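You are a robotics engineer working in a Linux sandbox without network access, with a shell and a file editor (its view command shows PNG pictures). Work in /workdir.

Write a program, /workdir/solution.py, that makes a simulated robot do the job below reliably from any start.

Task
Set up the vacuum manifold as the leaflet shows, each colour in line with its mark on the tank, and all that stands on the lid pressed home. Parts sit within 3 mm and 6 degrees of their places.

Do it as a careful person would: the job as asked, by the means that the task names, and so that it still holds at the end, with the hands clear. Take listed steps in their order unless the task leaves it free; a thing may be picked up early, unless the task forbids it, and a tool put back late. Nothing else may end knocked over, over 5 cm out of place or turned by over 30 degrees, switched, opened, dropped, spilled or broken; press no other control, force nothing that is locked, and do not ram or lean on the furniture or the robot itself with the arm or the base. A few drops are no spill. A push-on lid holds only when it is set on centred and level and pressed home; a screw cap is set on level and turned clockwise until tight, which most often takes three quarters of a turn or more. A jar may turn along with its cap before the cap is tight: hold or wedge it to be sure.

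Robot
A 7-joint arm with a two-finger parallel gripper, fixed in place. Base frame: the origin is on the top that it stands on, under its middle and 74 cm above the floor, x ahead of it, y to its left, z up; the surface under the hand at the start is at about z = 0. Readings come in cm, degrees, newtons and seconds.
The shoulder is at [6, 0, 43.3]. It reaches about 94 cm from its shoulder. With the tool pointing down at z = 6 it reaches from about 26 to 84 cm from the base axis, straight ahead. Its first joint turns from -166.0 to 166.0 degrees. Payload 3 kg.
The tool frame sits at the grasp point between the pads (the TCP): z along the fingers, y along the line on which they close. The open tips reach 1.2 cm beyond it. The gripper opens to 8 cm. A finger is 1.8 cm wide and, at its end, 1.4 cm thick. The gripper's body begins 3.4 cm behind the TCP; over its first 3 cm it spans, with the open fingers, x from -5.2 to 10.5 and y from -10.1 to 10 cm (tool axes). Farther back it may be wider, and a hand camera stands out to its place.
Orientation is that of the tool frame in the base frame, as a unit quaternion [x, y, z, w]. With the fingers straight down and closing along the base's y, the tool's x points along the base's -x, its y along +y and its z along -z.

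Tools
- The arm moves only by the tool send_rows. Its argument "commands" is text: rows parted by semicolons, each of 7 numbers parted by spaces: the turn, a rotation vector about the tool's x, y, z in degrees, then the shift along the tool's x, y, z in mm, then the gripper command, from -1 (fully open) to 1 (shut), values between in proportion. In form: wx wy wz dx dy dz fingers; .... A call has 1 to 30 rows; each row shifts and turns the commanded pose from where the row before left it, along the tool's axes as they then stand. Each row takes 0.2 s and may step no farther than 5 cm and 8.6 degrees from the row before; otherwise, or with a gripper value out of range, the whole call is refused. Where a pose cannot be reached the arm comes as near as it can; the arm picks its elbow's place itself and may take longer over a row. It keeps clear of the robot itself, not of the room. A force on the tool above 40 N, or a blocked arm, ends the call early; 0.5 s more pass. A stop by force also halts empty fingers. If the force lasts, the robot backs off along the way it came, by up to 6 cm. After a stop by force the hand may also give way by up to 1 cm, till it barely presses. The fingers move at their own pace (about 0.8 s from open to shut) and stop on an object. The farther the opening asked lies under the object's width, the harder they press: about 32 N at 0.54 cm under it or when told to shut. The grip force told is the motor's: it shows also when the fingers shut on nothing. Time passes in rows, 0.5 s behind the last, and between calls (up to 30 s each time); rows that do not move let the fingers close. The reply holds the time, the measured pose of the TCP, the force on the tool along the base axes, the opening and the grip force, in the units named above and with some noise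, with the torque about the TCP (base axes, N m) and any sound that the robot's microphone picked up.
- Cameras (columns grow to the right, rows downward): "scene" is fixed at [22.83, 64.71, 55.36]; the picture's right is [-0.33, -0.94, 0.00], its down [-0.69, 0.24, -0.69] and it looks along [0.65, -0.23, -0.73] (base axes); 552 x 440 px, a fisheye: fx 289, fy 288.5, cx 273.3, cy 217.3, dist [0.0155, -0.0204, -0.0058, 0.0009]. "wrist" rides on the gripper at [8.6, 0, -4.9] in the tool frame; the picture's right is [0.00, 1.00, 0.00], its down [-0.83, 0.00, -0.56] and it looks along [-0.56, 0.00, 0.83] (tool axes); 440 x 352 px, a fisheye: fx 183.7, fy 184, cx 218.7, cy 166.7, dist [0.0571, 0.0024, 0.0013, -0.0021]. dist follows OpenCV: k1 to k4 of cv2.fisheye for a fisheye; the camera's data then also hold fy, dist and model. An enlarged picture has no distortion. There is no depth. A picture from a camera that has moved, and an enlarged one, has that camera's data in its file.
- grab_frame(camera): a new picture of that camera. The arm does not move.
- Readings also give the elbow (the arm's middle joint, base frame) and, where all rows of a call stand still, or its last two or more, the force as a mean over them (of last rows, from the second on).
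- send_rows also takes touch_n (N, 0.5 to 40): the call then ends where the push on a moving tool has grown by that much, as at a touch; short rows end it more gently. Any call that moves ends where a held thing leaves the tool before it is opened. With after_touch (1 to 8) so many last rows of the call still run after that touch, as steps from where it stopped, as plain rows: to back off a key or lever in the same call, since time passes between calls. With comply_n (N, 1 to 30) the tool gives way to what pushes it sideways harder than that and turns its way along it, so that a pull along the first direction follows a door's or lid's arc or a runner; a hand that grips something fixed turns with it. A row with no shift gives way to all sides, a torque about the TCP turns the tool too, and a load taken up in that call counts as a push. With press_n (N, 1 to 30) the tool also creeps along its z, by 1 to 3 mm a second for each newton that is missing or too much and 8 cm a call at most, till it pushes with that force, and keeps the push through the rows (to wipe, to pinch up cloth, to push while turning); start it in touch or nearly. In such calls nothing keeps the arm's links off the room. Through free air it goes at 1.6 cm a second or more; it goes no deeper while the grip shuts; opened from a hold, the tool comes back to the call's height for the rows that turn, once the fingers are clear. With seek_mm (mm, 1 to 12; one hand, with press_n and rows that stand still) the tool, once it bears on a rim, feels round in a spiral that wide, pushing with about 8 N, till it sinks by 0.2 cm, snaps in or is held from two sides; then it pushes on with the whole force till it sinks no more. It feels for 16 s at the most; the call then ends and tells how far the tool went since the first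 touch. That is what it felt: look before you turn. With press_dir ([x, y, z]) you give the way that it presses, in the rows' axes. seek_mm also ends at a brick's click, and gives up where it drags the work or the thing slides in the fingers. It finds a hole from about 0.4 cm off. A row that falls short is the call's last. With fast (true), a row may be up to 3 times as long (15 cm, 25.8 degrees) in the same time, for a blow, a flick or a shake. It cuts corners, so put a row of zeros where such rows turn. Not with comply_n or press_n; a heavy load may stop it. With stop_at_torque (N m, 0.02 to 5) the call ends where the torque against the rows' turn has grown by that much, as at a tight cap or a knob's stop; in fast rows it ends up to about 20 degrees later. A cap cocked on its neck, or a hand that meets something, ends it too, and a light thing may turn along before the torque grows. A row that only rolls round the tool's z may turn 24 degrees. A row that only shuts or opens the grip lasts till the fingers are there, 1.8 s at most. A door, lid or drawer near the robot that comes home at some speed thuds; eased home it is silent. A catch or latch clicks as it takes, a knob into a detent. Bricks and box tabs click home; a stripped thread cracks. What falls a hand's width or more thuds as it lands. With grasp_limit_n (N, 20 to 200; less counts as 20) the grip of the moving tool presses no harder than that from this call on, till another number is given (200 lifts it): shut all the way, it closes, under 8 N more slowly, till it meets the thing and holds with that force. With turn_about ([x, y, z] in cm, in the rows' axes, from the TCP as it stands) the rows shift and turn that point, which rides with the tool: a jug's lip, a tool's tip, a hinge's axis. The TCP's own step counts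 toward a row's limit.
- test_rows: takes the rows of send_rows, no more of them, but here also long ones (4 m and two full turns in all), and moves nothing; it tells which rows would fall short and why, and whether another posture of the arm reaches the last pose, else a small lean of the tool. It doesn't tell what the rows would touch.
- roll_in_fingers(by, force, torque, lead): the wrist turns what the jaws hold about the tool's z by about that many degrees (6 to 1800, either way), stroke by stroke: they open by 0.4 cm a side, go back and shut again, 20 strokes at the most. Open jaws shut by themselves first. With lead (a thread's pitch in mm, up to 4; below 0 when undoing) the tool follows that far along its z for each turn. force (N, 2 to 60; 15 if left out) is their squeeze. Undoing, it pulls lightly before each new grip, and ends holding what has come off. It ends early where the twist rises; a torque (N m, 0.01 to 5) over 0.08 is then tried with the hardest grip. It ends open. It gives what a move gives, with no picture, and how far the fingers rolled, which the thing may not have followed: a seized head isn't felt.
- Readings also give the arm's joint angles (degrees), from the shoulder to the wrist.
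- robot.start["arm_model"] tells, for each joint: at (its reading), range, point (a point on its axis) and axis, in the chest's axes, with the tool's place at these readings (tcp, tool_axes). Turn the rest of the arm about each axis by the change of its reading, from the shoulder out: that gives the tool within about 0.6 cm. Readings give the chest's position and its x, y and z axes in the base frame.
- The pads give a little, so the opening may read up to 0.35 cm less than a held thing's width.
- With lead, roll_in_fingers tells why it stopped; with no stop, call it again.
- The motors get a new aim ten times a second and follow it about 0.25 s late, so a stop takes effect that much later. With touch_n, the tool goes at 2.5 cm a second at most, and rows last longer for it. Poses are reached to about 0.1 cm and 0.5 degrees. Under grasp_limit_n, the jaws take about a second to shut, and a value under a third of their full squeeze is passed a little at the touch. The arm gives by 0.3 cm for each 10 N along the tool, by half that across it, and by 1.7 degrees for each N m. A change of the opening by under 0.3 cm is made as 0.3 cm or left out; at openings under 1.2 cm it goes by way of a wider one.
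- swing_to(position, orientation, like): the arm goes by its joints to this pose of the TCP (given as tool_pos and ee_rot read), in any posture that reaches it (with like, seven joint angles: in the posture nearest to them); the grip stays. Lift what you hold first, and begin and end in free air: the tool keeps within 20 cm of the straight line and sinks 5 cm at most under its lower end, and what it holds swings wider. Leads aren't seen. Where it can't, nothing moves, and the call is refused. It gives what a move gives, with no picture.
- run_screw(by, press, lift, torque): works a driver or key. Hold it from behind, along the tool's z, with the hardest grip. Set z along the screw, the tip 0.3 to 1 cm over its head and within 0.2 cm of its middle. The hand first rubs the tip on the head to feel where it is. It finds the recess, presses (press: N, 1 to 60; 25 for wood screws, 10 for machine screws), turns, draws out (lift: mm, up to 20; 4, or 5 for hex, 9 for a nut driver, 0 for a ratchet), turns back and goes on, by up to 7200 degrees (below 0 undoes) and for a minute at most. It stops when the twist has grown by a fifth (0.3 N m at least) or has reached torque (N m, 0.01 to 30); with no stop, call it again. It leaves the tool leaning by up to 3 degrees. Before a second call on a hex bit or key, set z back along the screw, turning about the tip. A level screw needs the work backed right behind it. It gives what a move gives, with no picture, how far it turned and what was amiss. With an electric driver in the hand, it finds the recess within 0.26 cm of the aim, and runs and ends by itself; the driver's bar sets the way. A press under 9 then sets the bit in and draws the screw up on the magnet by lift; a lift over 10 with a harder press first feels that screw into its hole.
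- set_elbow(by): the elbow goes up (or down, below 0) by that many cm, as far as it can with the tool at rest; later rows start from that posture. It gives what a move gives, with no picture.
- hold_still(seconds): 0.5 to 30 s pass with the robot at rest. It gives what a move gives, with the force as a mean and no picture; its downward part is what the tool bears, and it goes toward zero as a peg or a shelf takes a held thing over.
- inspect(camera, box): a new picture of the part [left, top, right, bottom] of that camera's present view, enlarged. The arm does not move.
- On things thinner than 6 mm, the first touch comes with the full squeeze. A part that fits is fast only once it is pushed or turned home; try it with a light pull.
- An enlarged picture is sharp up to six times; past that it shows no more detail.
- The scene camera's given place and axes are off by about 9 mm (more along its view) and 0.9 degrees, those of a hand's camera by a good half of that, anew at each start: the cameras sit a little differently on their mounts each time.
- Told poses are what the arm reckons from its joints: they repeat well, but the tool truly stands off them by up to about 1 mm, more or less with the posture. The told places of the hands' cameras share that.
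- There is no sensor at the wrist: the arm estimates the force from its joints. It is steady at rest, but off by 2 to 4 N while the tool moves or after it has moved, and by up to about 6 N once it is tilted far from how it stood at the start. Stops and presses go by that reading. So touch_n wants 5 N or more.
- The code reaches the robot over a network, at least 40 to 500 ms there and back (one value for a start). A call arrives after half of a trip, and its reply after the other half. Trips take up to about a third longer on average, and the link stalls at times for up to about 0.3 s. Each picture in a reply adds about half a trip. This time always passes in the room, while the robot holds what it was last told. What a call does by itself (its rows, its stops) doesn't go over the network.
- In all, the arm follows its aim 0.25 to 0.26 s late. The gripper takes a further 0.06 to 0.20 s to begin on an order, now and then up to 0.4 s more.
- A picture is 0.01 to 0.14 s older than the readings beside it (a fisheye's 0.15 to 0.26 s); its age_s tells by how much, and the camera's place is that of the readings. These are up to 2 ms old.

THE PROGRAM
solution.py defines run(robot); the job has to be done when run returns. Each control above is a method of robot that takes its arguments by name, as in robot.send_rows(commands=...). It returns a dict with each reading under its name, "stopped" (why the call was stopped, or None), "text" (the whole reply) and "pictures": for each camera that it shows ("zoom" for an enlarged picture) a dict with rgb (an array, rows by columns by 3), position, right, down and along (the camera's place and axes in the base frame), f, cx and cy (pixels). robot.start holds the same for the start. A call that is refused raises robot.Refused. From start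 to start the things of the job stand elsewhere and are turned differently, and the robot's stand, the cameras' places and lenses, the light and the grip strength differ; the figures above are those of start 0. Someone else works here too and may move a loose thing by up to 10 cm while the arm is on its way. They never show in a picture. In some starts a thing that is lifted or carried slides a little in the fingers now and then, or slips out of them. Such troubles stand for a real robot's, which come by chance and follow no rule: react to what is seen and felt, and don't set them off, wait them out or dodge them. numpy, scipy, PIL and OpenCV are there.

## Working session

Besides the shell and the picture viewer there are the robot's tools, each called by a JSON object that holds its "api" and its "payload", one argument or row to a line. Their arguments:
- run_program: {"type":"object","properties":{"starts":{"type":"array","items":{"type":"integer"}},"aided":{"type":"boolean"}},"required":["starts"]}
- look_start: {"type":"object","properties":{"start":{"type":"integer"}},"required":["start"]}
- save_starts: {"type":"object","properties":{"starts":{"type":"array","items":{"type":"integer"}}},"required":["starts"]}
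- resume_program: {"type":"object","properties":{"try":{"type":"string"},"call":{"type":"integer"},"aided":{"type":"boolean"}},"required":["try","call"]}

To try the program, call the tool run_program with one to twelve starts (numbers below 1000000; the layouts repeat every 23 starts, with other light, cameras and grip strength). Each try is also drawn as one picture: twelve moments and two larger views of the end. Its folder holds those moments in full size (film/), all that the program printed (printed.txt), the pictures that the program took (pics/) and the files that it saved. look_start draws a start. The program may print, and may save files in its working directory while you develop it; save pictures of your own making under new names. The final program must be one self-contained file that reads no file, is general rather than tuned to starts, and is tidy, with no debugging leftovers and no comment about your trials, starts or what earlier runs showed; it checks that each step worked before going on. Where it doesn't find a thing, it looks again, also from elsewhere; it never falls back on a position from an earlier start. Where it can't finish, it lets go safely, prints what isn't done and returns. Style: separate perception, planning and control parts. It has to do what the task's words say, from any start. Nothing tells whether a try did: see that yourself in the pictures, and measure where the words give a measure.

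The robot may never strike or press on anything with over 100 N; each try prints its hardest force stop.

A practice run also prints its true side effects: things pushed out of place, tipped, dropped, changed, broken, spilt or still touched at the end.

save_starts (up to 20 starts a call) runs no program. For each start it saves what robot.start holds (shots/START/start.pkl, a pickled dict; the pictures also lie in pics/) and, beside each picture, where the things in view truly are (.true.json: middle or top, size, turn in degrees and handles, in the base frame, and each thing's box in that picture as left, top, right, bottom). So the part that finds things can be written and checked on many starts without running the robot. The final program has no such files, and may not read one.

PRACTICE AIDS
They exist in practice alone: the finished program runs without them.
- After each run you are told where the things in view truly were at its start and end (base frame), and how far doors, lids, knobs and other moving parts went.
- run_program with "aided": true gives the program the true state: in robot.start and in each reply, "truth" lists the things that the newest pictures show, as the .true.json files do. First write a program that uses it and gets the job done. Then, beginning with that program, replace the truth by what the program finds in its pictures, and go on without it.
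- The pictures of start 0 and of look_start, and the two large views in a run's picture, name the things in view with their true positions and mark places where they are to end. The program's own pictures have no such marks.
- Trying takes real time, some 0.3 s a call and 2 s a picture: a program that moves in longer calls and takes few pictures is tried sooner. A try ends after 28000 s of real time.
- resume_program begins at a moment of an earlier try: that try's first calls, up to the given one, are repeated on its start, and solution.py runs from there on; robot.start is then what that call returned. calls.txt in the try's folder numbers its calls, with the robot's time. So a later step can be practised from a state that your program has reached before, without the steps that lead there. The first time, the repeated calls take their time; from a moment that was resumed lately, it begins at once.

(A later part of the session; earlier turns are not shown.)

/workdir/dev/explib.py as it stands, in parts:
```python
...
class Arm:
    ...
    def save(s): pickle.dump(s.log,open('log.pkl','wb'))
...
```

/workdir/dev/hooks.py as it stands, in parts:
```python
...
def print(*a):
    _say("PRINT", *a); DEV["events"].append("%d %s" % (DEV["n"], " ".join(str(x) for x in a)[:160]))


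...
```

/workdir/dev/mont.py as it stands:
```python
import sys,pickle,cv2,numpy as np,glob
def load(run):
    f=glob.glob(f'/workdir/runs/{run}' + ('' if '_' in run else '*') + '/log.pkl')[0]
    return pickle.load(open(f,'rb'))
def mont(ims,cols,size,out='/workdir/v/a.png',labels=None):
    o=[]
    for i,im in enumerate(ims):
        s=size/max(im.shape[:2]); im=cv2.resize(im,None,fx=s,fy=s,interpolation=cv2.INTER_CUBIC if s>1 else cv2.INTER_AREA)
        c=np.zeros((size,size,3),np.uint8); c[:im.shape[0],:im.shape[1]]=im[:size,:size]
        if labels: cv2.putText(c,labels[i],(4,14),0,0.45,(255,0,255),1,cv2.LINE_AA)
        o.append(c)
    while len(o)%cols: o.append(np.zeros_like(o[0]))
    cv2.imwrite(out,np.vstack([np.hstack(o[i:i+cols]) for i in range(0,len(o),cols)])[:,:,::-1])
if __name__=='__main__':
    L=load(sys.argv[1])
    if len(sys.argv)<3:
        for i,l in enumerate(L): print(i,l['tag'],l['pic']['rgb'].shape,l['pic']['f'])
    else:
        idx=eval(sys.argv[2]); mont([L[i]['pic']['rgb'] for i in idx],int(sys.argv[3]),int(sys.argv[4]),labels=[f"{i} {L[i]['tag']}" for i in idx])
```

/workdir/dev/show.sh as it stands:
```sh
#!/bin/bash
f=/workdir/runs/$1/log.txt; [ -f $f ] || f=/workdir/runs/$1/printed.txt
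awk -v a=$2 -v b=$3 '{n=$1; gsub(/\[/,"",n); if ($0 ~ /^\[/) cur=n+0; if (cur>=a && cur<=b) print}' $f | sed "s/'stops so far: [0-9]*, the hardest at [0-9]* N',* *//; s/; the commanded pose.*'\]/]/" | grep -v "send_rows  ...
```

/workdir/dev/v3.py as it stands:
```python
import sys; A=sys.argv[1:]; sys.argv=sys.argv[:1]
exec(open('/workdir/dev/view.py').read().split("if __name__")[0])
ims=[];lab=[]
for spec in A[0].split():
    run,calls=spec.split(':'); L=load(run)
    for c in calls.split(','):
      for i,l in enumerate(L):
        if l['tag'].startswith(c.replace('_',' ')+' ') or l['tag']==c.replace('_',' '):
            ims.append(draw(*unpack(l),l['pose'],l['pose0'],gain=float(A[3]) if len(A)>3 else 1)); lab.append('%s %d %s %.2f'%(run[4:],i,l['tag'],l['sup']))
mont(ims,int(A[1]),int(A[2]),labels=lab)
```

```bash
cd /workdir; dev/show.sh 018_start34 334 372 200; echo; dev/show.sh 018_start39 314 346 200
```

```text
[334 552]       ~ 2 [] [46.99, -6.86, 14.83] F [1.3, -0.7, 1.3] op 0.0
[335 553] press_on blue tap 1
[335 553] GRASP red cartridge [ 24.38  19.38   6.59  37.15 -12.  ] ways 14 13
[338 560]    fit locate cartridge tray sup 0.84 n 182 [-0.01  0.04  0.06 -0.   -0.    0.04]
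[344 575]    fit locate lid sup 0.73 n 251 [-0.06  0.01 -0.04 -0.   -0.   -0.15]
[345 575]    sweep red cartridge [-0.28  0.  ]
[346 575]    TRUE held red cartridge [ 0.04 -0.01  0.24] yaw 0.1 tilt 2/0.2
[346 575]    TRUE held-after red cartridge [ 0.1  -0.01 -0.03] yaw 0.1 tilt 2/0.2
[346 575] EVENT slid red cartridge [ 0.    0.   -0.28 -0.    0.    0.  ]
[348 578]    fit locate lid sup 0.76 n 473 [-0.   -0.01 -0.01 -0.   -0.   -0.05]
[349 578]    sweep red cartridge [0. 0.]
[349 578]    TRUE held red cartridge [ 0.1   0.06 -0.04] yaw 0.1 tilt 2/0.2
[349 578]    lower cartridge home [60.63 -7.37 18.69]
[351 582]       ~  ['stopped in row 8: TOUCH'] [60.7, -7.37, 19.36] F [0.9, -0.6, 0.5] op 1.55
[352 583]       ~ 17 [] [60.66, -7.36, 19.35] F [0.3, 0.8, 17.4] op 1.55
[355 587]       ~  ['stopped in row 5: TOUCH'] [60.69, -7.42, 19.33] F [2.4, -1.2, 2.3] op 1.55
[356 588]       ~ 17 [] [60.65, -7.41, 19.33] F [1.5, -1.0, 16.8] op 1.55
[359 592]       ~  ['stopped in row 5: TOUCH'] [60.54, -7.22, 19.24] F [1.6, -1.5, 0.0] op 1.55
[360 594]       ~ 17 [] [60.34, -7.17, 18.58] F [-1.3, 0.2, 17.6] op 1.55
[360 594]    LOWERED cartridge True [-0.29  0.2  -0.11] [-1.3, 0.2, 17.6]
[360 594] EVENT sought cartridge True [-0.29  0.2  -0.11]
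[361 595]       ~ 20 [] [60.34, -7.19, 18.58] F [0.0, 0.9, 19.0] op 1.55
[362 597]       ~ 26 [] [60.36, -7.19, 18.57] F [-0.6, 1.0, 27.5] op 1.55
[363 599]       ~ 30 [] [60.38, -7.17, 18.56] F [-0.6, -0.2, 31.3] op 1.55
[364 601]       ~ 2 [] [60.26, -7.18, 18.57] F [1.3, -1.1, 1.2] op 1.55
[365 602] PRINT Trying again, because the red cartridge did not go in.
[368 605]    fit locate lid sup 0.72 n 250 [-0.02 -0.01 -0.03 -0.   -0.    0.07]
[369 605]    sweep red cartridge [-0.35  0.  ]
[370 605] EVENT    TRUE held red cartridge [ 0.35 -0.02 -0.03] yaw -0.0 tilt 8/0.2
[370 605] EVENT    TRUE held-after red cartridge [ 0.42 -0.02 -0.37] yaw -0.0 tilt 8/0.2
[370 605] EVENT slid red cartridge [-0.    0.   -0.35  0.    0.    0.  ]
[372 608]    fit locate lid sup 0.69 n 446 [-0.    0.01 -0.   -0.   -0.   -0.01]

[316 512]    fit locate cartridge tray sup 0.84 n 201 [-0.03  0.01  0.06  0.    0.   -0.06]
[321 523] SWING [-40.8, -6.7, 28.1, 151.6, 14.1, 40.9, 33.1] [-12.8, -5.9, -0.2, 151.7, 8.7, 40.3, 37.4] [0.04 0.04 0.02] None
[323 527]    fit locate lid sup 0.72 n 254 [-0.05  0.02 -0.07  0.   -0.   -0.09]
[324 527]    sweep red cartridge [-0.21 -0.  ]
[324 527] EVENT    TRUE held red cartridge [0.16 0.06 0.33] yaw 0.2 tilt 3/0.3
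[326 530]    fit locate lid sup 0.73 n 460 [ 0.03  0.01 -0.01  0.   -0.    0.02]
[327 530]    sweep red cartridge [-0.35 -0.  ]
[328 530] EVENT    TRUE held red cartridge [0.22 0.08 0.28] yaw 0.3 tilt 3/0.3
[328 530] EVENT    TRUE held-after red cartridge [ 0.27  0.08 -0.07] yaw 0.3 tilt 3/0.3
[328 530] EVENT slid red cartridge [ 0.    0.   -0.35 -0.   -0.   -0.  ]
[328 530]    lower cartridge home [ 47.01 -42.12  18.73]
[330 533]       ~  ['stopped in row 9: TOUCH'] [47.08, -42.21, 19.36] F [-1.0, -1.1, 0.8] op 1.56
[331 535]       ~ 17 [] [47.06, -42.2, 19.36] F [-0.6, -0.4, 17.6] op 1.56
[334 538]       ~  ['stopped in row 6: TOUCH'] [47.01, -41.96, 19.22] F [-0.7, -1.5, 1.1] op 1.56
[335 540]       ~ 17 [] [46.83, -41.85, 18.55] F [-3.5, -0.6, 17.4] op 1.56
[335 540]    LOWERED cartridge True [-0.18  0.27 -0.18] [-3.5, -0.6, 17.4]
[335 540] EVENT sought cartridge True [-0.18  0.27 -0.18]
[336 542]       ~ 20 [] [46.87, -41.89, 18.54] F [-2.6, -1.8, 20.1] op 1.56
[337 544]       ~ 26 [] [46.94, -41.95, 18.52] F [-1.9, -1.7, 25.8] op 1.56
[338 546]       ~ 30 [] [46.96, -41.98, 18.4] F [0.4, -2.7, 30.9] op 1.56
[339 547]       ~ 2 [] [46.88, -41.86, 18.39] F [-0.8, -1.5, 3.0] op 1.56
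[340 548] PRINT Trying again, because the red cartridge did not go in.
[343 551]    fit locate lid sup 0.72 n 256 [ 0.07 -0.02 -0.07  0.   -0.    0.04]
[344 551]    sweep red cartridge [-0.42  0.  ]
[345 551] EVENT    TRUE held red cartridge [ 0.57  0.01 -0.29] yaw 0.2 tilt 10/0.2
[345 551] EVENT    TRUE held-after red cartridge [ 0.63  0.01 -0.7 ] yaw 0.2 tilt 10/0.2
[345 551] EVENT slid red cartridge [-0.    0.   -0.42  0.   -0.    0.  ]
```

```bash
cd /workdir; cat dev/view.py; python3 dev/v3.py "018_start34:346,349,369,373 018_start39:324,328 018_start40:279,377" 4 440 1.3
```

```text
import sys,pickle,glob; sys.path.insert(0,'/workdir/dev')
exec(''.join(open(f'/workdir/src/{n}.py').read() for n in ('a_base','b_models','c_percept','d_plan')))
from mont import mont,load
np.set_printoptions(precision=2,suppress=True,linewidth=200)
def unpack(l):
    p=Picture(l['pic']); o=Outline(); o.rows=l['outline']; o.tubes=l['tubes']; bl=[Block(*b) for b in l['blocks']]
    e=Eye.__new__(Eye); e.mount=l['mount']; return p,o,bl,e
def draw(p,o,bl,e,pose,pose0=None,scale=2,gain=1.0):
    im=cv2.resize(np.clip(p.data['rgb']*gain,0,255).astype(np.uint8),None,fx=scale,fy=scale,interpolation=cv2.INTER_CUBIC)
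    ic=invert(e.camera(p))@pose; ed=find_edges(p,o,[b.placed(invert(pose if pose0 is None else pose0)) for b in bl],ic,3.0)
    if len(ed.points):
        u=p.project(apply(ic,ed.points)); miss=((u-ed.pixels)*ed.normals).sum(1)
        for q,m,f in zip(u,miss,ed.strength>1):
            c=(0,255,255) if f and abs(m)<0.9+p.data['f']/700 else (255,0,255)
            cv2.circle(im,(int(((q[0]+.5)*scale-.5)*16),int(((q[1]+.5)*scale-.5)*16)),24,c,-1,cv2.LINE_AA,4)
    return im
if __name__=='__main__':
    L=load(sys.argv[1])
    if len(sys.argv)<3:
        for i,l in enumerate(L): print(i,l['tag'],'%.2f'%l['sup'],end=' | ')
    else:
        idx=eval(sys.argv[2]) if sys.argv[2][0] in '[r' else [i for i,l in enumerate(L) if sys.argv[2][1:] in l['tag']]
        ims=[draw(*unpack(L[i]),L[i]['pose'],L[i]['pose0']) for i in idx]
        mont(ims,int(sys.argv[3]),int(sys.argv[4]),labels=['%d %s %.2f'%(i,L[i]['tag'],L[i]['sup']) for i in idx])
```

View /workdir/v/a.png

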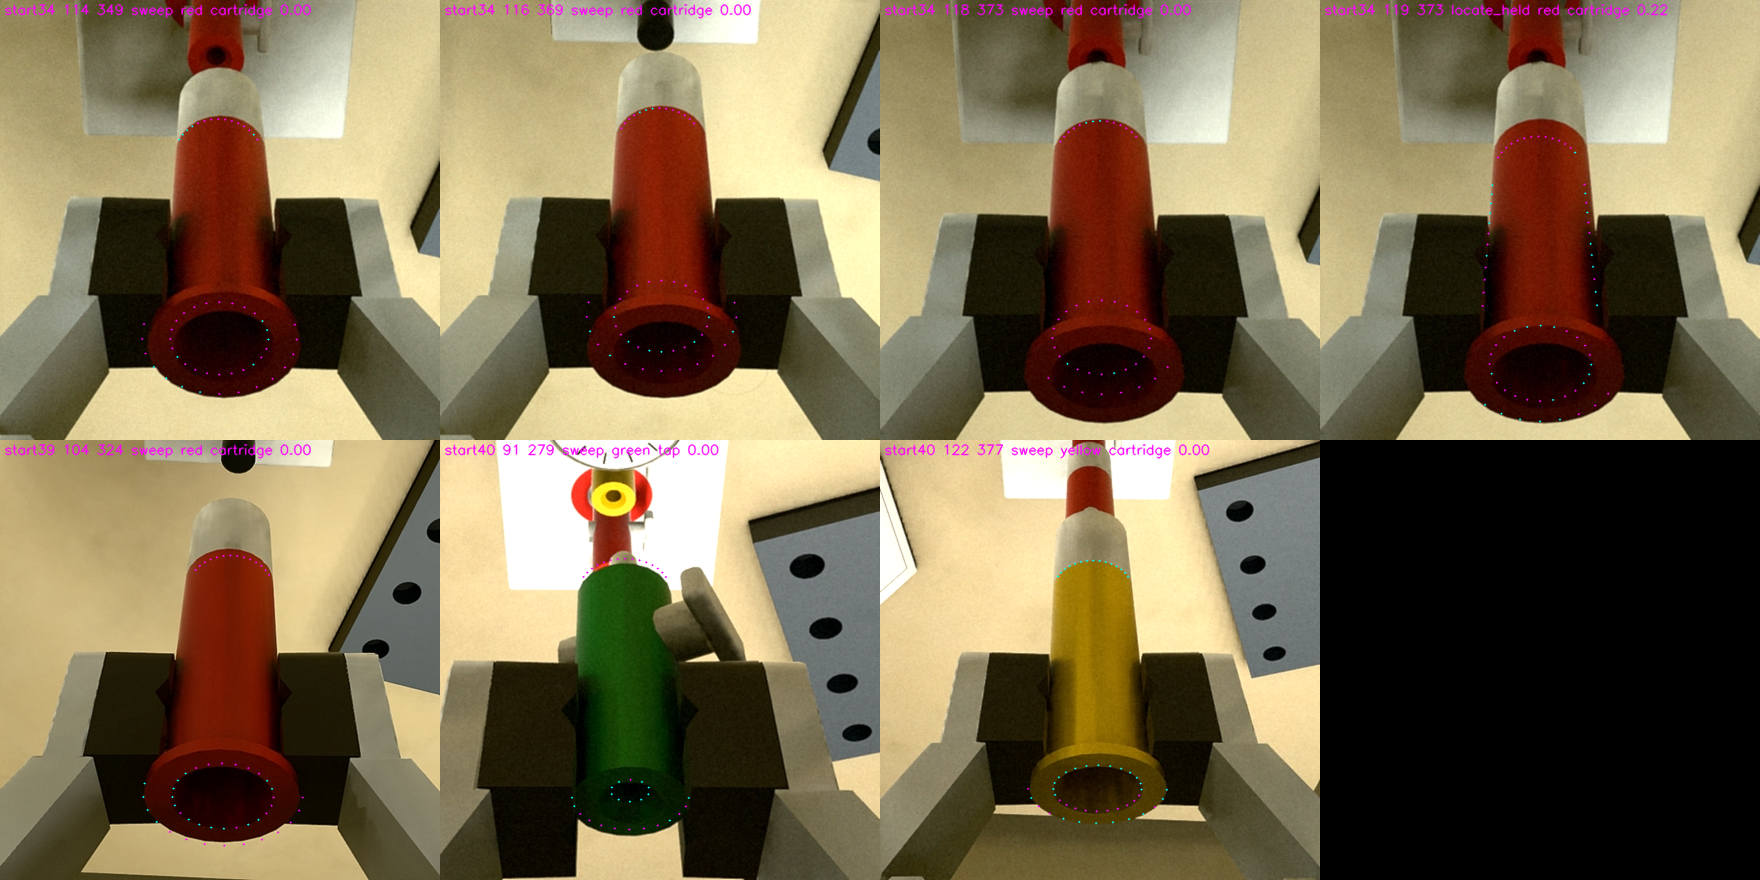

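```bash
cd /workdir; ls runs/018_start30/film | head -20; dev/show.sh 018_start30 111 135 200
```

```text
00_0s.png
01_36s.png
02_61s.png
03_102s.png
04_148s.png
05_218s.png
06_274s.png
07_389s.png
08_539s.png
09_703s.png
10_781s.png
11_889s.png
[111 209] GRASP carrier [ 79.8  -24.03   6.26 -60.22  11.8 ] ways 12 11
[115 220]    fit locate carrier sup 0.89 n 182 [0.06 0.07 0.11 0.   0.   0.53]
[120 231] SWING [-41.5, 25.6, 16.7, 111.2, 5.4, 39.1, -67.5] [-26.6, 24.7, 0.9, 110.9, 15.7, 40.1, -74.3] [-0.03  0.03 -0.02] None
[122 235]    fit locate tank sup 0.91 n 134 [ 0.02 -0.01  0.02  0.   -0.   -0.01]
[123 235]    sweep carrier [-0.07  0.  ]
[123 235]    fit locate_held carrier sup 0.68 n 96 [-0.02 -0.    0.04  0.08  0.21 -0.34]
[123 235]    TRUE held carrier [-0.05  0.06  0.11] yaw -0.5 tilt 0/0.2
[123 235]    TRUE held-after carrier [-0.04  0.07  0.07] yaw -0.8 tilt 0/0.2
[125 238]    fit locate tank sup 0.89 n 264 [-0.01  0.02  0.01  0.    0.   -0.03]
[127 240]    sweep carrier [-0.07 -0.  ]
[127 240]    fit locate_held carrier sup 0.66 n 94 [ 0.03  0.01  0.   -0.02 -0.02 -0.09]
[127 240]    TRUE held carrier [0.01 0.04 0.1 ] yaw -0.2 tilt 1/0.3
[127 240]    TRUE held-after carrier [-0.02  0.02  0.1 ] yaw -0.3 tilt 1/0.4
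[127 240]    lower carrier home [ 52.71 -19.76   7.44]
[129 246]       ~  ['stopped in row 17: TOUCH'] [52.73, -19.75, 7.51] F [1.9, -1.5, 0.1] op 1.39
[129 246]    LOWERED carrier True [0.02 0.01 0.07] [1.9, -1.5, 0.1]
[132 250]    fit stands_right carrier sup 0.88 n 181 [-0.02  0.01  0.1   0.07 -0.17  0.03]
[132 250]    TRUE seated carrier [-0.13  0.04  0.04] yaw -0.3 tilt 0/0.0
[132 250] GRASP red vial [ 64.35  -3.51   6.36 -16.04   0.  ] ways 12 11
[135 256]    fit locate vial tray sup 0.84 n 395 [-0.02  0.19  0.14  0.    0.    0.08]
```

```bash
cd /workdir; python3 -c "
from PIL import Image
a=[Image.open('runs/018_start30/film/'+n) for n in ('02_61s.png','03_102s.png')]
print(a[0].size)
w,h=a[0].size
o=Image.new('RGB',(2*w,h)); o.paste(a[0],(0,0)); o.paste(a[1],(w,0)); o.save('v/b.png')
"; python3 dev/v3.py "018_start30:35,127" 4 440 1.3
```

```text
(640, 400)
```

View /workdir/v/b.png

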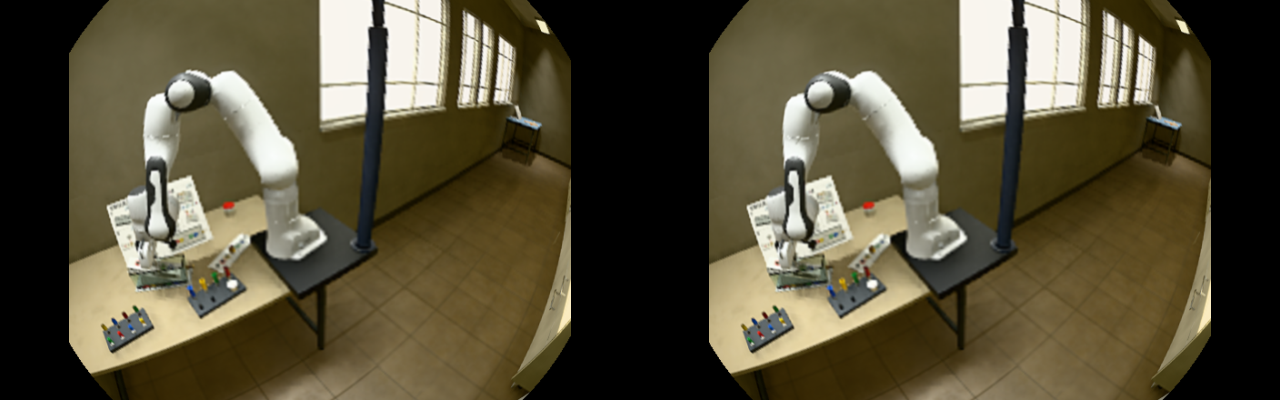

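{"api": "save_starts", "payload": {
  "starts": [38,61,84,107]
}}

```text
shots/38: start.pkl, pics/000_scene.true.json, pics/000_wrist.true.json
shots/61: start.pkl, pics/000_scene.true.json, pics/000_wrist.true.json
shots/84: start.pkl, pics/000_scene.true.json, pics/000_wrist.true.json
shots/107: start.pkl, pics/000_scene.true.json, pics/000_wrist.true.json
```

```bash
cd /workdir; python3 - <<'EOF'
import pickle,glob,numpy as np
for f in sorted(glob.glob('shots/*/start.pkl'),key=lambda f:int(f.split('/')[1])):
    s=pickle.load(open(f,'rb')); p=s['tool_pos']
    print(f.split('/')[1],p,s['ee_rot'],s['joint angles'],'az %.0f'%np.degrees(np.arctan2(p[1],p[0]-6)))
EOF
python3 dev/v3.py "018_start32:121,144" 2 440 1.2
```

```text
0 [48.79, -21.09, 29.45] [0.0, 1.0, 0.0, 0.0] [-26.0, 0.2, -0.2, 140.9, 0.0, 38.9, -26.2] az -26
1 [19.96, -42.85, 32.62] [-0.001, 1.0, 0.0, 0.0] [-71.7, -7.6, -0.3, 144.5, 0.0, 43.1, -72.1] az -72
2 [53.54, 6.58, 27.52] [0.001, 1.0, 0.0, 0.0] [7.3, 3.1, 0.6, 140.9, 0.0, 36.0, 8.0] az 8
3 [45.14, -17.75, 35.4] [-0.001, 1.0, 0.0, 0.0] [11.7, -17.3, -36.1, 146.3, -13.5, 48.6, -14.3] az -24
4 [51.11, 22.92, 31.17] [0.0, 1.0, 0.0, 0.001] [27.0, 2.6, -0.1, 134.7, 0.0, 42.7, 27.0] az 27
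5 [49.77, 4.3, 36.35] [0.0, 1.0, 0.0, 0.0] [3.8, -13.3, 1.9, 144.2, 0.5, 49.1, 5.3] az 6
6 [48.38, -4.19, 29.76] [0.0, 1.0, 0.0, 0.0] [11.0, -8.5, -17.1, 150.3, -4.0, 37.9, -2.7] az -6
7 [35.51, -33.14, 29.89] [0.001, 1.0, -0.001, 0.0] [-46.8, -5.4, -1.6, 147.0, -0.3, 38.4, -48.0] az -48
8 [44.72, -32.41, 27.31] [-0.001, 1.0, 0.0, 0.0] [-38.9, 6.9, -1.1, 136.1, 0.2, 37.0, -40.1] az -40
9 [49.29, -3.61, 34.31] [0.0, 1.0, 0.0, 0.0] [-1.9, -12.2, -2.8, 146.5, -0.8, 45.7, -4.1] az -5
10 [10.49, 53.08, 36.7] [0.001, 1.0, 0.0, 0.0] [84.9, 1.7, 0.2, 126.4, 0.0, 51.9, 85.2] az 85
11 [45.9, 31.69, 30.22] [0.0, 1.0, 0.0, 0.0] [38.0, 4.2, 0.5, 134.3, 0.0, 41.6, 38.5] az 38
12 [9.81, -49.6, 28.97] [-0.001, 1.0, -0.001, 0.0] [-84.9, 3.8, -0.7, 137.2, 0.1, 38.9, -85.8] az -86
13 [42.76, 1.86, 33.06] [0.001, 1.0, 0.0, 0.0] [1.1, -22.8, 1.9, 158.7, 1.1, 44.1, 2.1] az 3
14 [19.87, -43.27, 35.64] [0.0, 1.0, 0.0, 0.0] [-72.4, -10.1, 0.1, 142.0, 0.1, 48.1, -72.3] az -72
15 [6.81, 51.92, 31.2] [0.001, 1.0, 0.001, 0.0] [89.4, 4.5, -0.3, 132.1, 0.1, 43.3, 89.1] az 89
16 [52.41, 5.23, 27.1] [0.0, 1.0, 0.0, 0.0] [5.6, 1.8, 0.8, 143.5, -0.1, 34.7, 6.5] az 6
17 [36.37, 22.9, 36.55] [-0.001, 1.0, 0.001, 0.0] [33.8, -24.5, 3.2, 154.3, 1.8, 50.1, 35.5] az 37
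18 [47.58, -6.5, 28.53] [0.0, 1.0, 0.0, 0.0] [29.7, -9.2, -39.8, 151.4, -9.9, 36.1, -1.7] az -9
19 [45.05, -18.04, 27.11] [-0.001, 1.0, 0.0, 0.0] [-23.5, -3.6, -1.4, 150.3, -0.2, 33.4, -24.8] az -25
20 [46.42, -25.59, 33.71] [0.0, 1.0, 0.0, 0.0] [-32.3, -4.3, -0.1, 138.8, 0.0, 45.5, -32.4] az -32
21 [46.98, 17.9, 36.86] [0.0, 1.0, 0.0, 0.0] [21.7, -12.5, 1.9, 142.5, 0.5, 50.0, 23.2] az 24
22 [37.16, -41.87, 36.79] [-0.001, 1.0, 0.0, 0.0] [-52.0, -0.1, -1.4, 128.6, -0.1, 51.5, -53.4] az -53
38 [-26.85, 49.15, 26.72] [-0.001, 1.0, 0.001, 0.0] [8.5, -51.9, 106.5, 113.9, 57.9, 62.9, 88.2] az 124
61 [36.96, 32.95, 26.26] [0.0, 1.0, 0.0, -0.001] [46.2, 0.8, 0.6, 146.4, 0.1, 32.8, 46.7] az 47
84 [-1.97, 42.23, 36.81] [-0.001, 1.0, -0.001, 0.0] [52.9, -22.4, 47.1, 144.9, 20.6, 52.8, 84.8] az 101
107 [-30.44, 46.98, 30.08] [-0.001, 1.0, 0.0, -0.001] [13.6, -49.5, 103.7, 112.6, 54.4, 65.5, 94.0] az 128
```

View /workdir/v/a.png

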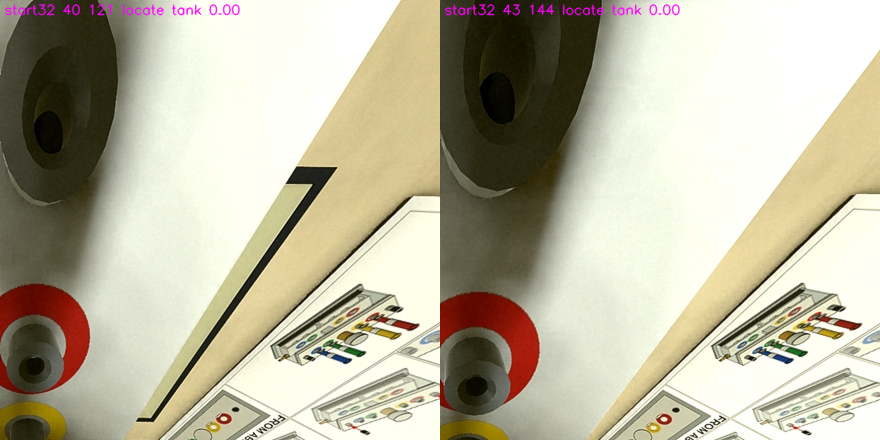

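{"api": "save_starts", "payload": {
  "starts": [200,201,202,203,204,205,206,207,208,209,210,211,212,213,214,215,216,217,218,219]
}}

```text
shots/200: start.pkl, pics/000_scene.true.json, pics/000_wrist.true.json
shots/201: start.pkl, pics/000_scene.true.json, pics/000_wrist.true.json
shots/202: start.pkl, pics/000_scene.true.json, pics/000_wrist.true.json
shots/203: start.pkl, pics/000_scene.true.json, pics/000_wrist.true.json
shots/204: start.pkl, pics/000_scene.true.json, pics/000_wrist.true.json
shots/205: start.pkl, pics/000_scene.true.json, pics/000_wrist.true.json
shots/206: start.pkl, pics/000_scene.true.json, pics/000_wrist.true.json
shots/207: start.pkl, pics/000_scene.true.json, pics/000_wrist.true.json
shots/208: start.pkl, pics/000_scene.true.json, pics/000_wrist.true.json
shots/209: start.pkl, pics/000_scene.true.json, pics/000_wrist.true.json
shots/210: start.pkl, pics/000_scene.true.json, pics/000_wrist.true.json
shots/211: start.pkl, pics/000_scene.true.json, pics/000_wrist.true.json
shots/212: start.pkl, pics/000_scene.true.json, pics/000_wrist.true.json
shots/213: start.pkl, pics/000_scene.true.json, pics/000_wrist.true.json
shots/214: start.pkl, pics/000_scene.true.json, pics/000_wrist.true.json
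shots/215: start.pkl, pics/000_scene.true.json, pics/000_wrist.true.json
shots/216: start.pkl, pics/000_scene.true.json, pics/000_wrist.true.json
shots/217: start.pkl, pics/000_scene.true.json, pics/000_wrist.true.json
shots/218: start.pkl, pics/000_scene.true.json, pics/000_wrist.true.json
shots/219: start.pkl, pics/000_scene.true.json, pics/000_wrist.true.json
```

{"api": "save_starts", "payload": {
  "starts": [220,221,222,223,224,225,226,227,228,229,230,231,232,233,234,235,236,237,238,239]
}}

```text
shots/220: start.pkl, pics/000_scene.true.json, pics/000_wrist.true.json
shots/221: start.pkl, pics/000_scene.true.json, pics/000_wrist.true.json
shots/222: start.pkl, pics/000_scene.true.json, pics/000_wrist.true.json
shots/223: start.pkl, pics/000_scene.true.json, pics/000_wrist.true.json
shots/224: start.pkl, pics/000_scene.true.json, pics/000_wrist.true.json
shots/225: start.pkl, pics/000_scene.true.json, pics/000_wrist.true.json
shots/226: start.pkl, pics/000_scene.true.json, pics/000_wrist.true.json
shots/227: start.pkl, pics/000_scene.true.json, pics/000_wrist.true.json
shots/228: start.pkl, pics/000_scene.true.json, pics/000_wrist.true.json
shots/229: start.pkl, pics/000_scene.true.json, pics/000_wrist.true.json
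shots/230: start.pkl, pics/000_scene.true.json, pics/000_wrist.true.json
shots/231: start.pkl, pics/000_scene.true.json, pics/000_wrist.true.json
shots/232: start.pkl, pics/000_scene.true.json, pics/000_wrist.true.json
shots/233: start.pkl, pics/000_scene.true.json, pics/000_wrist.true.json
shots/234: start.pkl, pics/000_scene.true.json, pics/000_wrist.true.json
shots/235: start.pkl, pics/000_scene.true.json, pics/000_wrist.true.json
shots/236: start.pkl, pics/000_scene.true.json, pics/000_wrist.true.json
shots/237: start.pkl, pics/000_scene.true.json, pics/000_wrist.true.json
shots/238: start.pkl, pics/000_scene.true.json, pics/000_wrist.true.json
shots/239: start.pkl, pics/000_scene.true.json, pics/000_wrist.true.json
```

{"api": "save_starts", "payload": {
  "starts": [240,241,242,243,244,245,246,247,248,249,250,251,252,253,254,255,256,257,258,259]
}}

```text
shots/240: start.pkl, pics/000_scene.true.json, pics/000_wrist.true.json
shots/241: start.pkl, pics/000_scene.true.json, pics/000_wrist.true.json
shots/242: start.pkl, pics/000_scene.true.json, pics/000_wrist.true.json
shots/243: start.pkl, pics/000_scene.true.json, pics/000_wrist.true.json
shots/244: start.pkl, pics/000_scene.true.json, pics/000_wrist.true.json
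shots/245: start.pkl, pics/000_scene.true.json, pics/000_wrist.true.json
shots/246: start.pkl, pics/000_scene.true.json, pics/000_wrist.true.json
shots/247: start.pkl, pics/000_scene.true.json, pics/000_wrist.true.json
shots/248: start.pkl, pics/000_scene.true.json, pics/000_wrist.true.json
shots/249: start.pkl, pics/000_scene.true.json, pics/000_wrist.true.json
shots/250: start.pkl, pics/000_scene.true.json, pics/000_wrist.true.json
shots/251: start.pkl, pics/000_scene.true.json, pics/000_wrist.true.json
shots/252: start.pkl, pics/000_scene.true.json, pics/000_wrist.true.json
shots/253: start.pkl, pics/000_scene.true.json, pics/000_wrist.true.json
shots/254: start.pkl, pics/000_scene.true.json, pics/000_wrist.true.json
shots/255: start.pkl, pics/000_scene.true.json, pics/000_wrist.true.json
shots/256: start.pkl, pics/000_scene.true.json, pics/000_wrist.true.json
shots/257: start.pkl, pics/000_scene.true.json, pics/000_wrist.true.json
shots/258: start.pkl, pics/000_scene.true.json, pics/000_wrist.true.json
shots/259: start.pkl, pics/000_scene.true.json, pics/000_wrist.true.json
```

{"api": "save_starts", "payload": {
  "starts": [260,261,262,263,264,265,266,267,268,269,270,271,272,273,274,275,276,277,278,279]
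}}

```text
shots/260: start.pkl, pics/000_scene.true.json, pics/000_wrist.true.json
shots/261: start.pkl, pics/000_scene.true.json, pics/000_wrist.true.json
shots/262: start.pkl, pics/000_scene.true.json, pics/000_wrist.true.json
shots/263: start.pkl, pics/000_scene.true.json, pics/000_wrist.true.json
shots/264: start.pkl, pics/000_scene.true.json, pics/000_wrist.true.json
shots/265: start.pkl, pics/000_scene.true.json, pics/000_wrist.true.json
shots/266: start.pkl, pics/000_scene.true.json, pics/000_wrist.true.json
shots/267: start.pkl, pics/000_scene.true.json, pics/000_wrist.true.json
shots/268: start.pkl, pics/000_scene.true.json, pics/000_wrist.true.json
shots/269: start.pkl, pics/000_scene.true.json, pics/000_wrist.true.json
shots/270: start.pkl, pics/000_scene.true.json, pics/000_wrist.true.json
shots/271: start.pkl, pics/000_scene.true.json, pics/000_wrist.true.json
shots/272: start.pkl, pics/000_scene.true.json, pics/000_wrist.true.json
start 273: the simulator could not run this start; take another
shots/274: start.pkl, pics/000_scene.true.json, pics/000_wrist.true.json
shots/275: start.pkl, pics/000_scene.true.json, pics/000_wrist.true.json
shots/276: start.pkl, pics/000_scene.true.json, pics/000_wrist.true.json
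shots/277: start.pkl, pics/000_scene.true.json, pics/000_wrist.true.json
shots/278: start.pkl, pics/000_scene.true.json, pics/000_wrist.true.json
shots/279: start.pkl, pics/000_scene.true.json, pics/000_wrist.true.json
```

```bash
cd /workdir; cat dev/t_plan.py; ls dev
```

```text
import sys,pickle,time,json; sys.path.insert(0,'/workdir/dev')
exec(''.join(open(f'/workdir/src/{n}.py').read() for n in ('a_base','b_models','c_percept','d_plan')))
np.set_printoptions(precision=0,suppress=True,linewidth=200)
def tr(i):
    t={}
    for c in ('scene','wrist'):
        for x in json.load(open(f'/workdir/shots/{i}/pics/000_{c}.true.json'))['things']: t[x['name']]=x
    f=lambda n,d: shift(*t[n]['centre'][:2],0,t[n]['yaw'])@shift(*d)
    return dict(tank=f('manifold tank',[-1.05,0]),carrier=f('vial carrier',[0,0]),lid=f('manifold lid',[0,0]),trayA=f('red vial',[-2.5,-2.75]),trayB=f('red cartridge',[-7.5,-2.75]))
def world(i):
    T=tr(i); b=Bench()
    b.tank.put(T['tank']); b.carrier.put(T['carrier']); b.lid.put(T['lid'])
    for k,plan,cols in (('trayA','vial tray','yellow blue red green green red blue yellow'.split()),('trayB','cartridge tray','blue yellow green red'.split()+[None]*3)):
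        t=make_tray(); t.put(T[k]); b.things.append(t)
        for (kind,seat),c in zip([(k,s) for k,ss in TRAY_PLANS[plan].items() for s in ss],cols):
            p=make_part(kind,c); p.holder,p.seat=t,seat; b.things.append(p)
    return b
def steps(b):
    yield b.carrier,b.tank,shift(z=TANK_FLOOR)
    for c,x in STATIONS.items(): yield b.parts(VIAL,c)[0],b.carrier,shift(x,0,CARRIER_FLOOR)
    yield b.lid,b.tank,shift(z=TANK_RIM-LID_SPIGOT)
    yield b.parts(GAUGE)[0],b.lid,shift(z=SOCKET_TOP-GAUGE.entry)
    for s,x in zip(b.parts(STOPPER),END_PORTS): yield s,b.lid,shift(x,0,PORT_TOP-.8)
    for c,x in STATIONS.items(): yield b.parts(TAP,c)[0],b.lid,shift(x,0,PORT_TOP-.8)
    for c,x in STATIONS.items(): yield b.parts(CARTRIDGE,c)[0],b.parts(TAP,c)[0],shift(0,0,3.0)
if __name__=='__main__':
  for i in eval(sys.argv[1]):
    d=pickle.load(open(f'/workdir/shots/{i}/start.pkl','rb')); b=world(i); P=Planner(b); out='%2d'%i; t0=time.time(); last=from_polar(50,0,27)
    for th,h,seat in steps(b):
        try:
            g=P.grasp(th,h.pose@seat); pol=to_polar(th.pose@g.hand); c,tg=P.placing(th,g.hand,h.pose@seat)
            side=[np.linalg.norm((w-th.pose@g.hand)[:2,3]) for w in (g.way_in[0],g.way_out[-1])]
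            top=at_height(tg@g.hand,HIGHWAY)
            bad=sum(not reachable(p) for p in sum(route(last,g.way_in[0])+route(g.way_out[-1],top),[])); last=top
            cl=clearance(apply(th.pose@g.hand,hand_skin(th.kind.width+1.2)),b.blocks([th])); cl2=clearance(apply(tg@g.hand,hand_skin(th.kind.width+.55)),b.blocks([th]))
            if pol[4] or abs(pol[3])>90 or max(side)>.1 or bad or min(cl,cl2)<.2 or len(sys.argv)>2:
                if abs(pol[4])>.1 or abs(pol[3])>90 or max(side)>.1 or bad or min(cl,cl2)<.2 or len(sys.argv)>2:
                    out+='\n    %-16s r%.0f tw%.0f>%.0f lean%.0f side %.0f/%.0f cl %.2f/%.2f %s'%(th.name,pol[0],pol[3],to_polar(top)[3],pol[4],*side,cl,cl2,'BAD%d'%bad if bad else '')
        except Stuck as e: out+='\n    STUCK '+th.name; tg=h.pose@seat
        th.put(tg,h)
    print(out,' %.0fs'%(time.time()-t0),flush=True)
an1.py
an2.py
an3.py
an4.py
an4b.py
build.sh
core0.py
e1.py
e10.py
e11.py
e12.py
e13.py
e2.py
e3.py
e4.py
e5.py
e6.py
e7.py
e8.py
e9.py
ed.py
explib.py
hooks.py
l_drop.py
l_lay.py
l_leaf.py
lay.py
meas.py
meas2.py
meas3.py
meas4.py
meas5.py
mont.py
show.sh
t_col.py
t_fall.py
t_fall2.py
t_fall3.py
t_fall4.py
t_fall5.py
t_fall6.py
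t_hand.py
t_held.py
t_ik.py
t_moved.py
t_plan.py
t_prof.py
t_ptr.py
t_search.py
t_seat.py
t_seat2.py
t_slide.py
t_tank.py
t_turn.py
v2.py
v3.py
v4.py
v5.py
v_drop.py
view.py
x_drop.py
x_short.py
x_slip.py
x_stats.py
x_turn.py
```

```bash
cd /workdir; python3 - <<'EOF'
import pickle,glob,json,numpy as np
rows=[]
for f in sorted(glob.glob('shots/*/start.pkl'),key=lambda f:int(f.split('/')[1])):
    i=int(f.split('/')[1]); s=pickle.load(open(f,'rb')); p=s['tool_pos']
    t={}
    for c in ('scene','wrist'):
        for x in json.load(open(f'shots/{i}/pics/000_{c}.true.json'))['things']: t[x['name']]=x
    pol=lambda p:(np.hypot(p[0]-6,p[1]),np.degrees(np.arctan2(p[1],p[0]-6)))
    g=lambda n: pol(t[n]['centre']) if n in t else (np.nan,np.nan)
    rows.append([i,i%23,*pol(p),s['joint angles'][2],*g('manifold tank'),*g('manifold lid'),*g('vial carrier'),*g('yellow vial'),*g('red cartridge')])
R=np.array(rows); np.set_printoptions(precision=0,suppress=True,linewidth=200)
print('i lay | start r az j3 | tank | lid | carrier | yvial | redcart')
print(np.nanmin(R,0)); print(np.nanmax(R,0)); print(np.isnan(R).sum(0))
o=np.argsort(R[:,6]); R=R[o]; R=R[~np.isnan(R[:,6])]
print(R[:6]); print(R[-10:])
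print('start-tank az diff',np.sort(R[:,3]-R[:,6]))
print('j3',np.sort(R[:,4]))
print('lid r',np.sort(R[:,7])); print('carrier r',np.sort(R[:,9]));print('vial r',np.sort(R[:,11]))
EOF
```

```text
i lay | start r az j3 | tank | lid | carrier | yvial | redcart
[   0.    0.   37. -106.  -54.   46.  -71.   19.  -96.   74.  -64.   67.  -51.   20.  -72.]
[279.  22.  59. 128. 106.  54.  76.  29.  56.  82.  81.  85.  96.  34.  88.]
[0 0 0 0 0 0 0 0 0 0 0 0 0 0 0]
[[  8.   8.  50. -40.  -1.  54. -71.  29. -94.  78. -59.  74. -51.  24. -72.]
 [215.   8.  50. -67.  -0.  54. -71.  29. -94.  78. -59.  74. -51.  24. -72.]
 [261.   8.  50. -79.  -1.  54. -71.  29. -94.  78. -59.  74. -51.  24. -72.]
 [238.   8.  44. -85.  -1.  54. -71.  29. -94.  78. -59.  74. -51.  24. -72.]
 [242.  12.  49. -59.  -1.  53. -70.  28. -96.  80. -64.  67. -50.  24. -66.]
 [265.  12.  43. -18. -38.  53. -70.  28. -96.  80. -64.  67. -50.  24. -66.]]
[[251.  21.  42.  90.  23.  50.  41.  22.  20.  77.  42.  77.  51.  30.  76.]
 [274.  21.  38.  66.   1.  50.  41.  22.  20.  77.  42.  77.  51.  30.  76.]
 [222.  15.  59. 126. 104.  54.  76.  26.  56.  82.  81.  73.  96.  32.  88.]
 [107.  15.  59. 128. 104.  54.  76.  26.  56.  82.  81.  73.  96.  32.  88.]
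 [ 38.  15.  59. 124. 106.  54.  76.  26.  56.  82.  81.  73.  96.  32.  88.]
 [ 84.  15.  43. 101.  47.  54.  76.  26.  56.  82.  81.  73.  96.  32.  88.]
 [ 61.  15.  45.  47.   1.  54.  76.  26.  56.  82.  81.  73.  96.  32.  88.]
 [ 15.  15.  52.  89.  -0.  54.  76.  26.  56.  82.  81.  73.  95.  32.  88.]
 [268.  15.  41.  74.   2.  54.  76.  26.  56.  82.  81.  73.  96.  32.  88.]
 [245.  15.  51.  56.   1.  54.  76.  26.  56.  82.  81.  73.  95.  32.  88.]]
start-tank az diff [-36. -35. -34. -33. -33. -33. -33. -31. -29. -29. -27. -26. -26. -25. -25. -25. -22. -21. -20. -18. -17. -16. -16. -15. -14. -14. -13. -11.  -9.  -9.  -8.  -8.  -7.  -7.  -6.  -4.  -4.  -3.  -2.
  -2.  -1.   2.   3.   3.   3.   4.   5.   5.   5.   6.  11.  13.  13.  14.  14.  14.  16.  16.  17.  18.  19.  19.  21.  22.  22.  23.  24.  25.  25.  25.  25.  25.  29.  31.  31.  32.  32.  35.
  38.  38.  38.  39.  41.  43.  44.  45.  47.  47.  48.  48.  48.  49.  49.  49.  50.  50.  50.  51.  52.  52.  54.  55.  55.  56.  56.  59.]
j3 [-54. -51. -47. -40. -40. -39. -38. -37. -36. -31. -30. -29. -28. -20. -17. -15.  -5.  -3.  -3.  -2.  -2.  -2.  -2.  -1.  -1.  -1.  -1.  -1.  -1.  -1.  -1.  -1.  -1.  -1.  -1.  -1.  -1.  -1.  -1.
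  -0.  -0.  -0.  -0.  -0.  -0.  -0.  -0.  -0.  -0.  -0.  -0.  -0.  -0.  -0.  -0.   0.   0.   0.   0.   0.   0.   0.   0.   0.   0.   0.   0.   0.   0.   1.   1.   1.   1.   1.   1.   1.   1.   1.
   1.   2.   2.   2.   2.   2.   2.   2.   2.   2.   2.   2.   2.   2.   3.   3.   3.   3.   3.   3.   3.  23.  37.  46.  47. 104. 104. 106.]
lid r [19. 19. 19. 19. 19. 21. 21. 21. 21. 21. 21. 21. 21. 21. 21. 21. 21. 21. 21. 21. 21. 21. 22. 22. 22. 22. 22. 22. 22. 22. 22. 22. 23. 23. 23. 23. 23. 23. 23. 23. 23. 23. 23. 23. 23. 23. 24. 24. 24.
 24. 24. 24. 24. 24. 24. 24. 24. 24. 24. 24. 24. 24. 24. 24. 24. 24. 24. 24. 24. 24. 24. 24. 25. 25. 25. 25. 25. 26. 26. 26. 26. 26. 26. 26. 26. 26. 26. 26. 26. 26. 26. 26. 26. 26. 28. 28. 28. 28.
 29. 29. 29. 29. 29. 29. 29. 29.]
carrier r [74. 74. 74. 74. 74. 76. 76. 76. 76. 76. 76. 76. 76. 77. 77. 77. 77. 77. 77. 77. 77. 77. 77. 77. 77. 77. 77. 77. 77. 77. 77. 77. 78. 78. 78. 78. 79. 79. 79. 79. 79. 79. 79. 79. 79. 79. 79. 79. 79.
 79. 79. 79. 79. 79. 79. 79. 79. 79. 80. 80. 80. 80. 80. 80. 80. 80. 80. 80. 80. 80. 80. 81. 81. 81. 81. 81. 81. 81. 81. 81. 81. 81. 81. 81. 81. 81. 81. 81. 81. 81. 81. 81. 81. 81. 82. 82. 82. 82.
 82. 82. 82. 82. 82. 82. 82. 82.]
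vial r [67. 67. 67. 67. 67. 67. 67. 67. 70. 70. 70. 70. 71. 71. 71. 71. 71. 71. 71. 71. 71. 72. 72. 72. 72. 72. 72. 72. 72. 72. 72. 72. 72. 72. 72. 73. 73. 73. 73. 73. 73. 73. 73. 73. 73. 73. 73. 73. 74.
 74. 74. 74. 74. 74. 74. 74. 75. 75. 75. 75. 75. 75. 75. 75. 75. 76. 76. 76. 76. 77. 77. 77. 77. 77. 79. 79. 79. 79. 79. 80. 80. 80. 80. 81. 81. 81. 81. 81. 82. 82. 82. 82. 82. 84. 84. 84. 84. 84.
 84. 84. 84. 85. 85. 85. 85. 85.]
```

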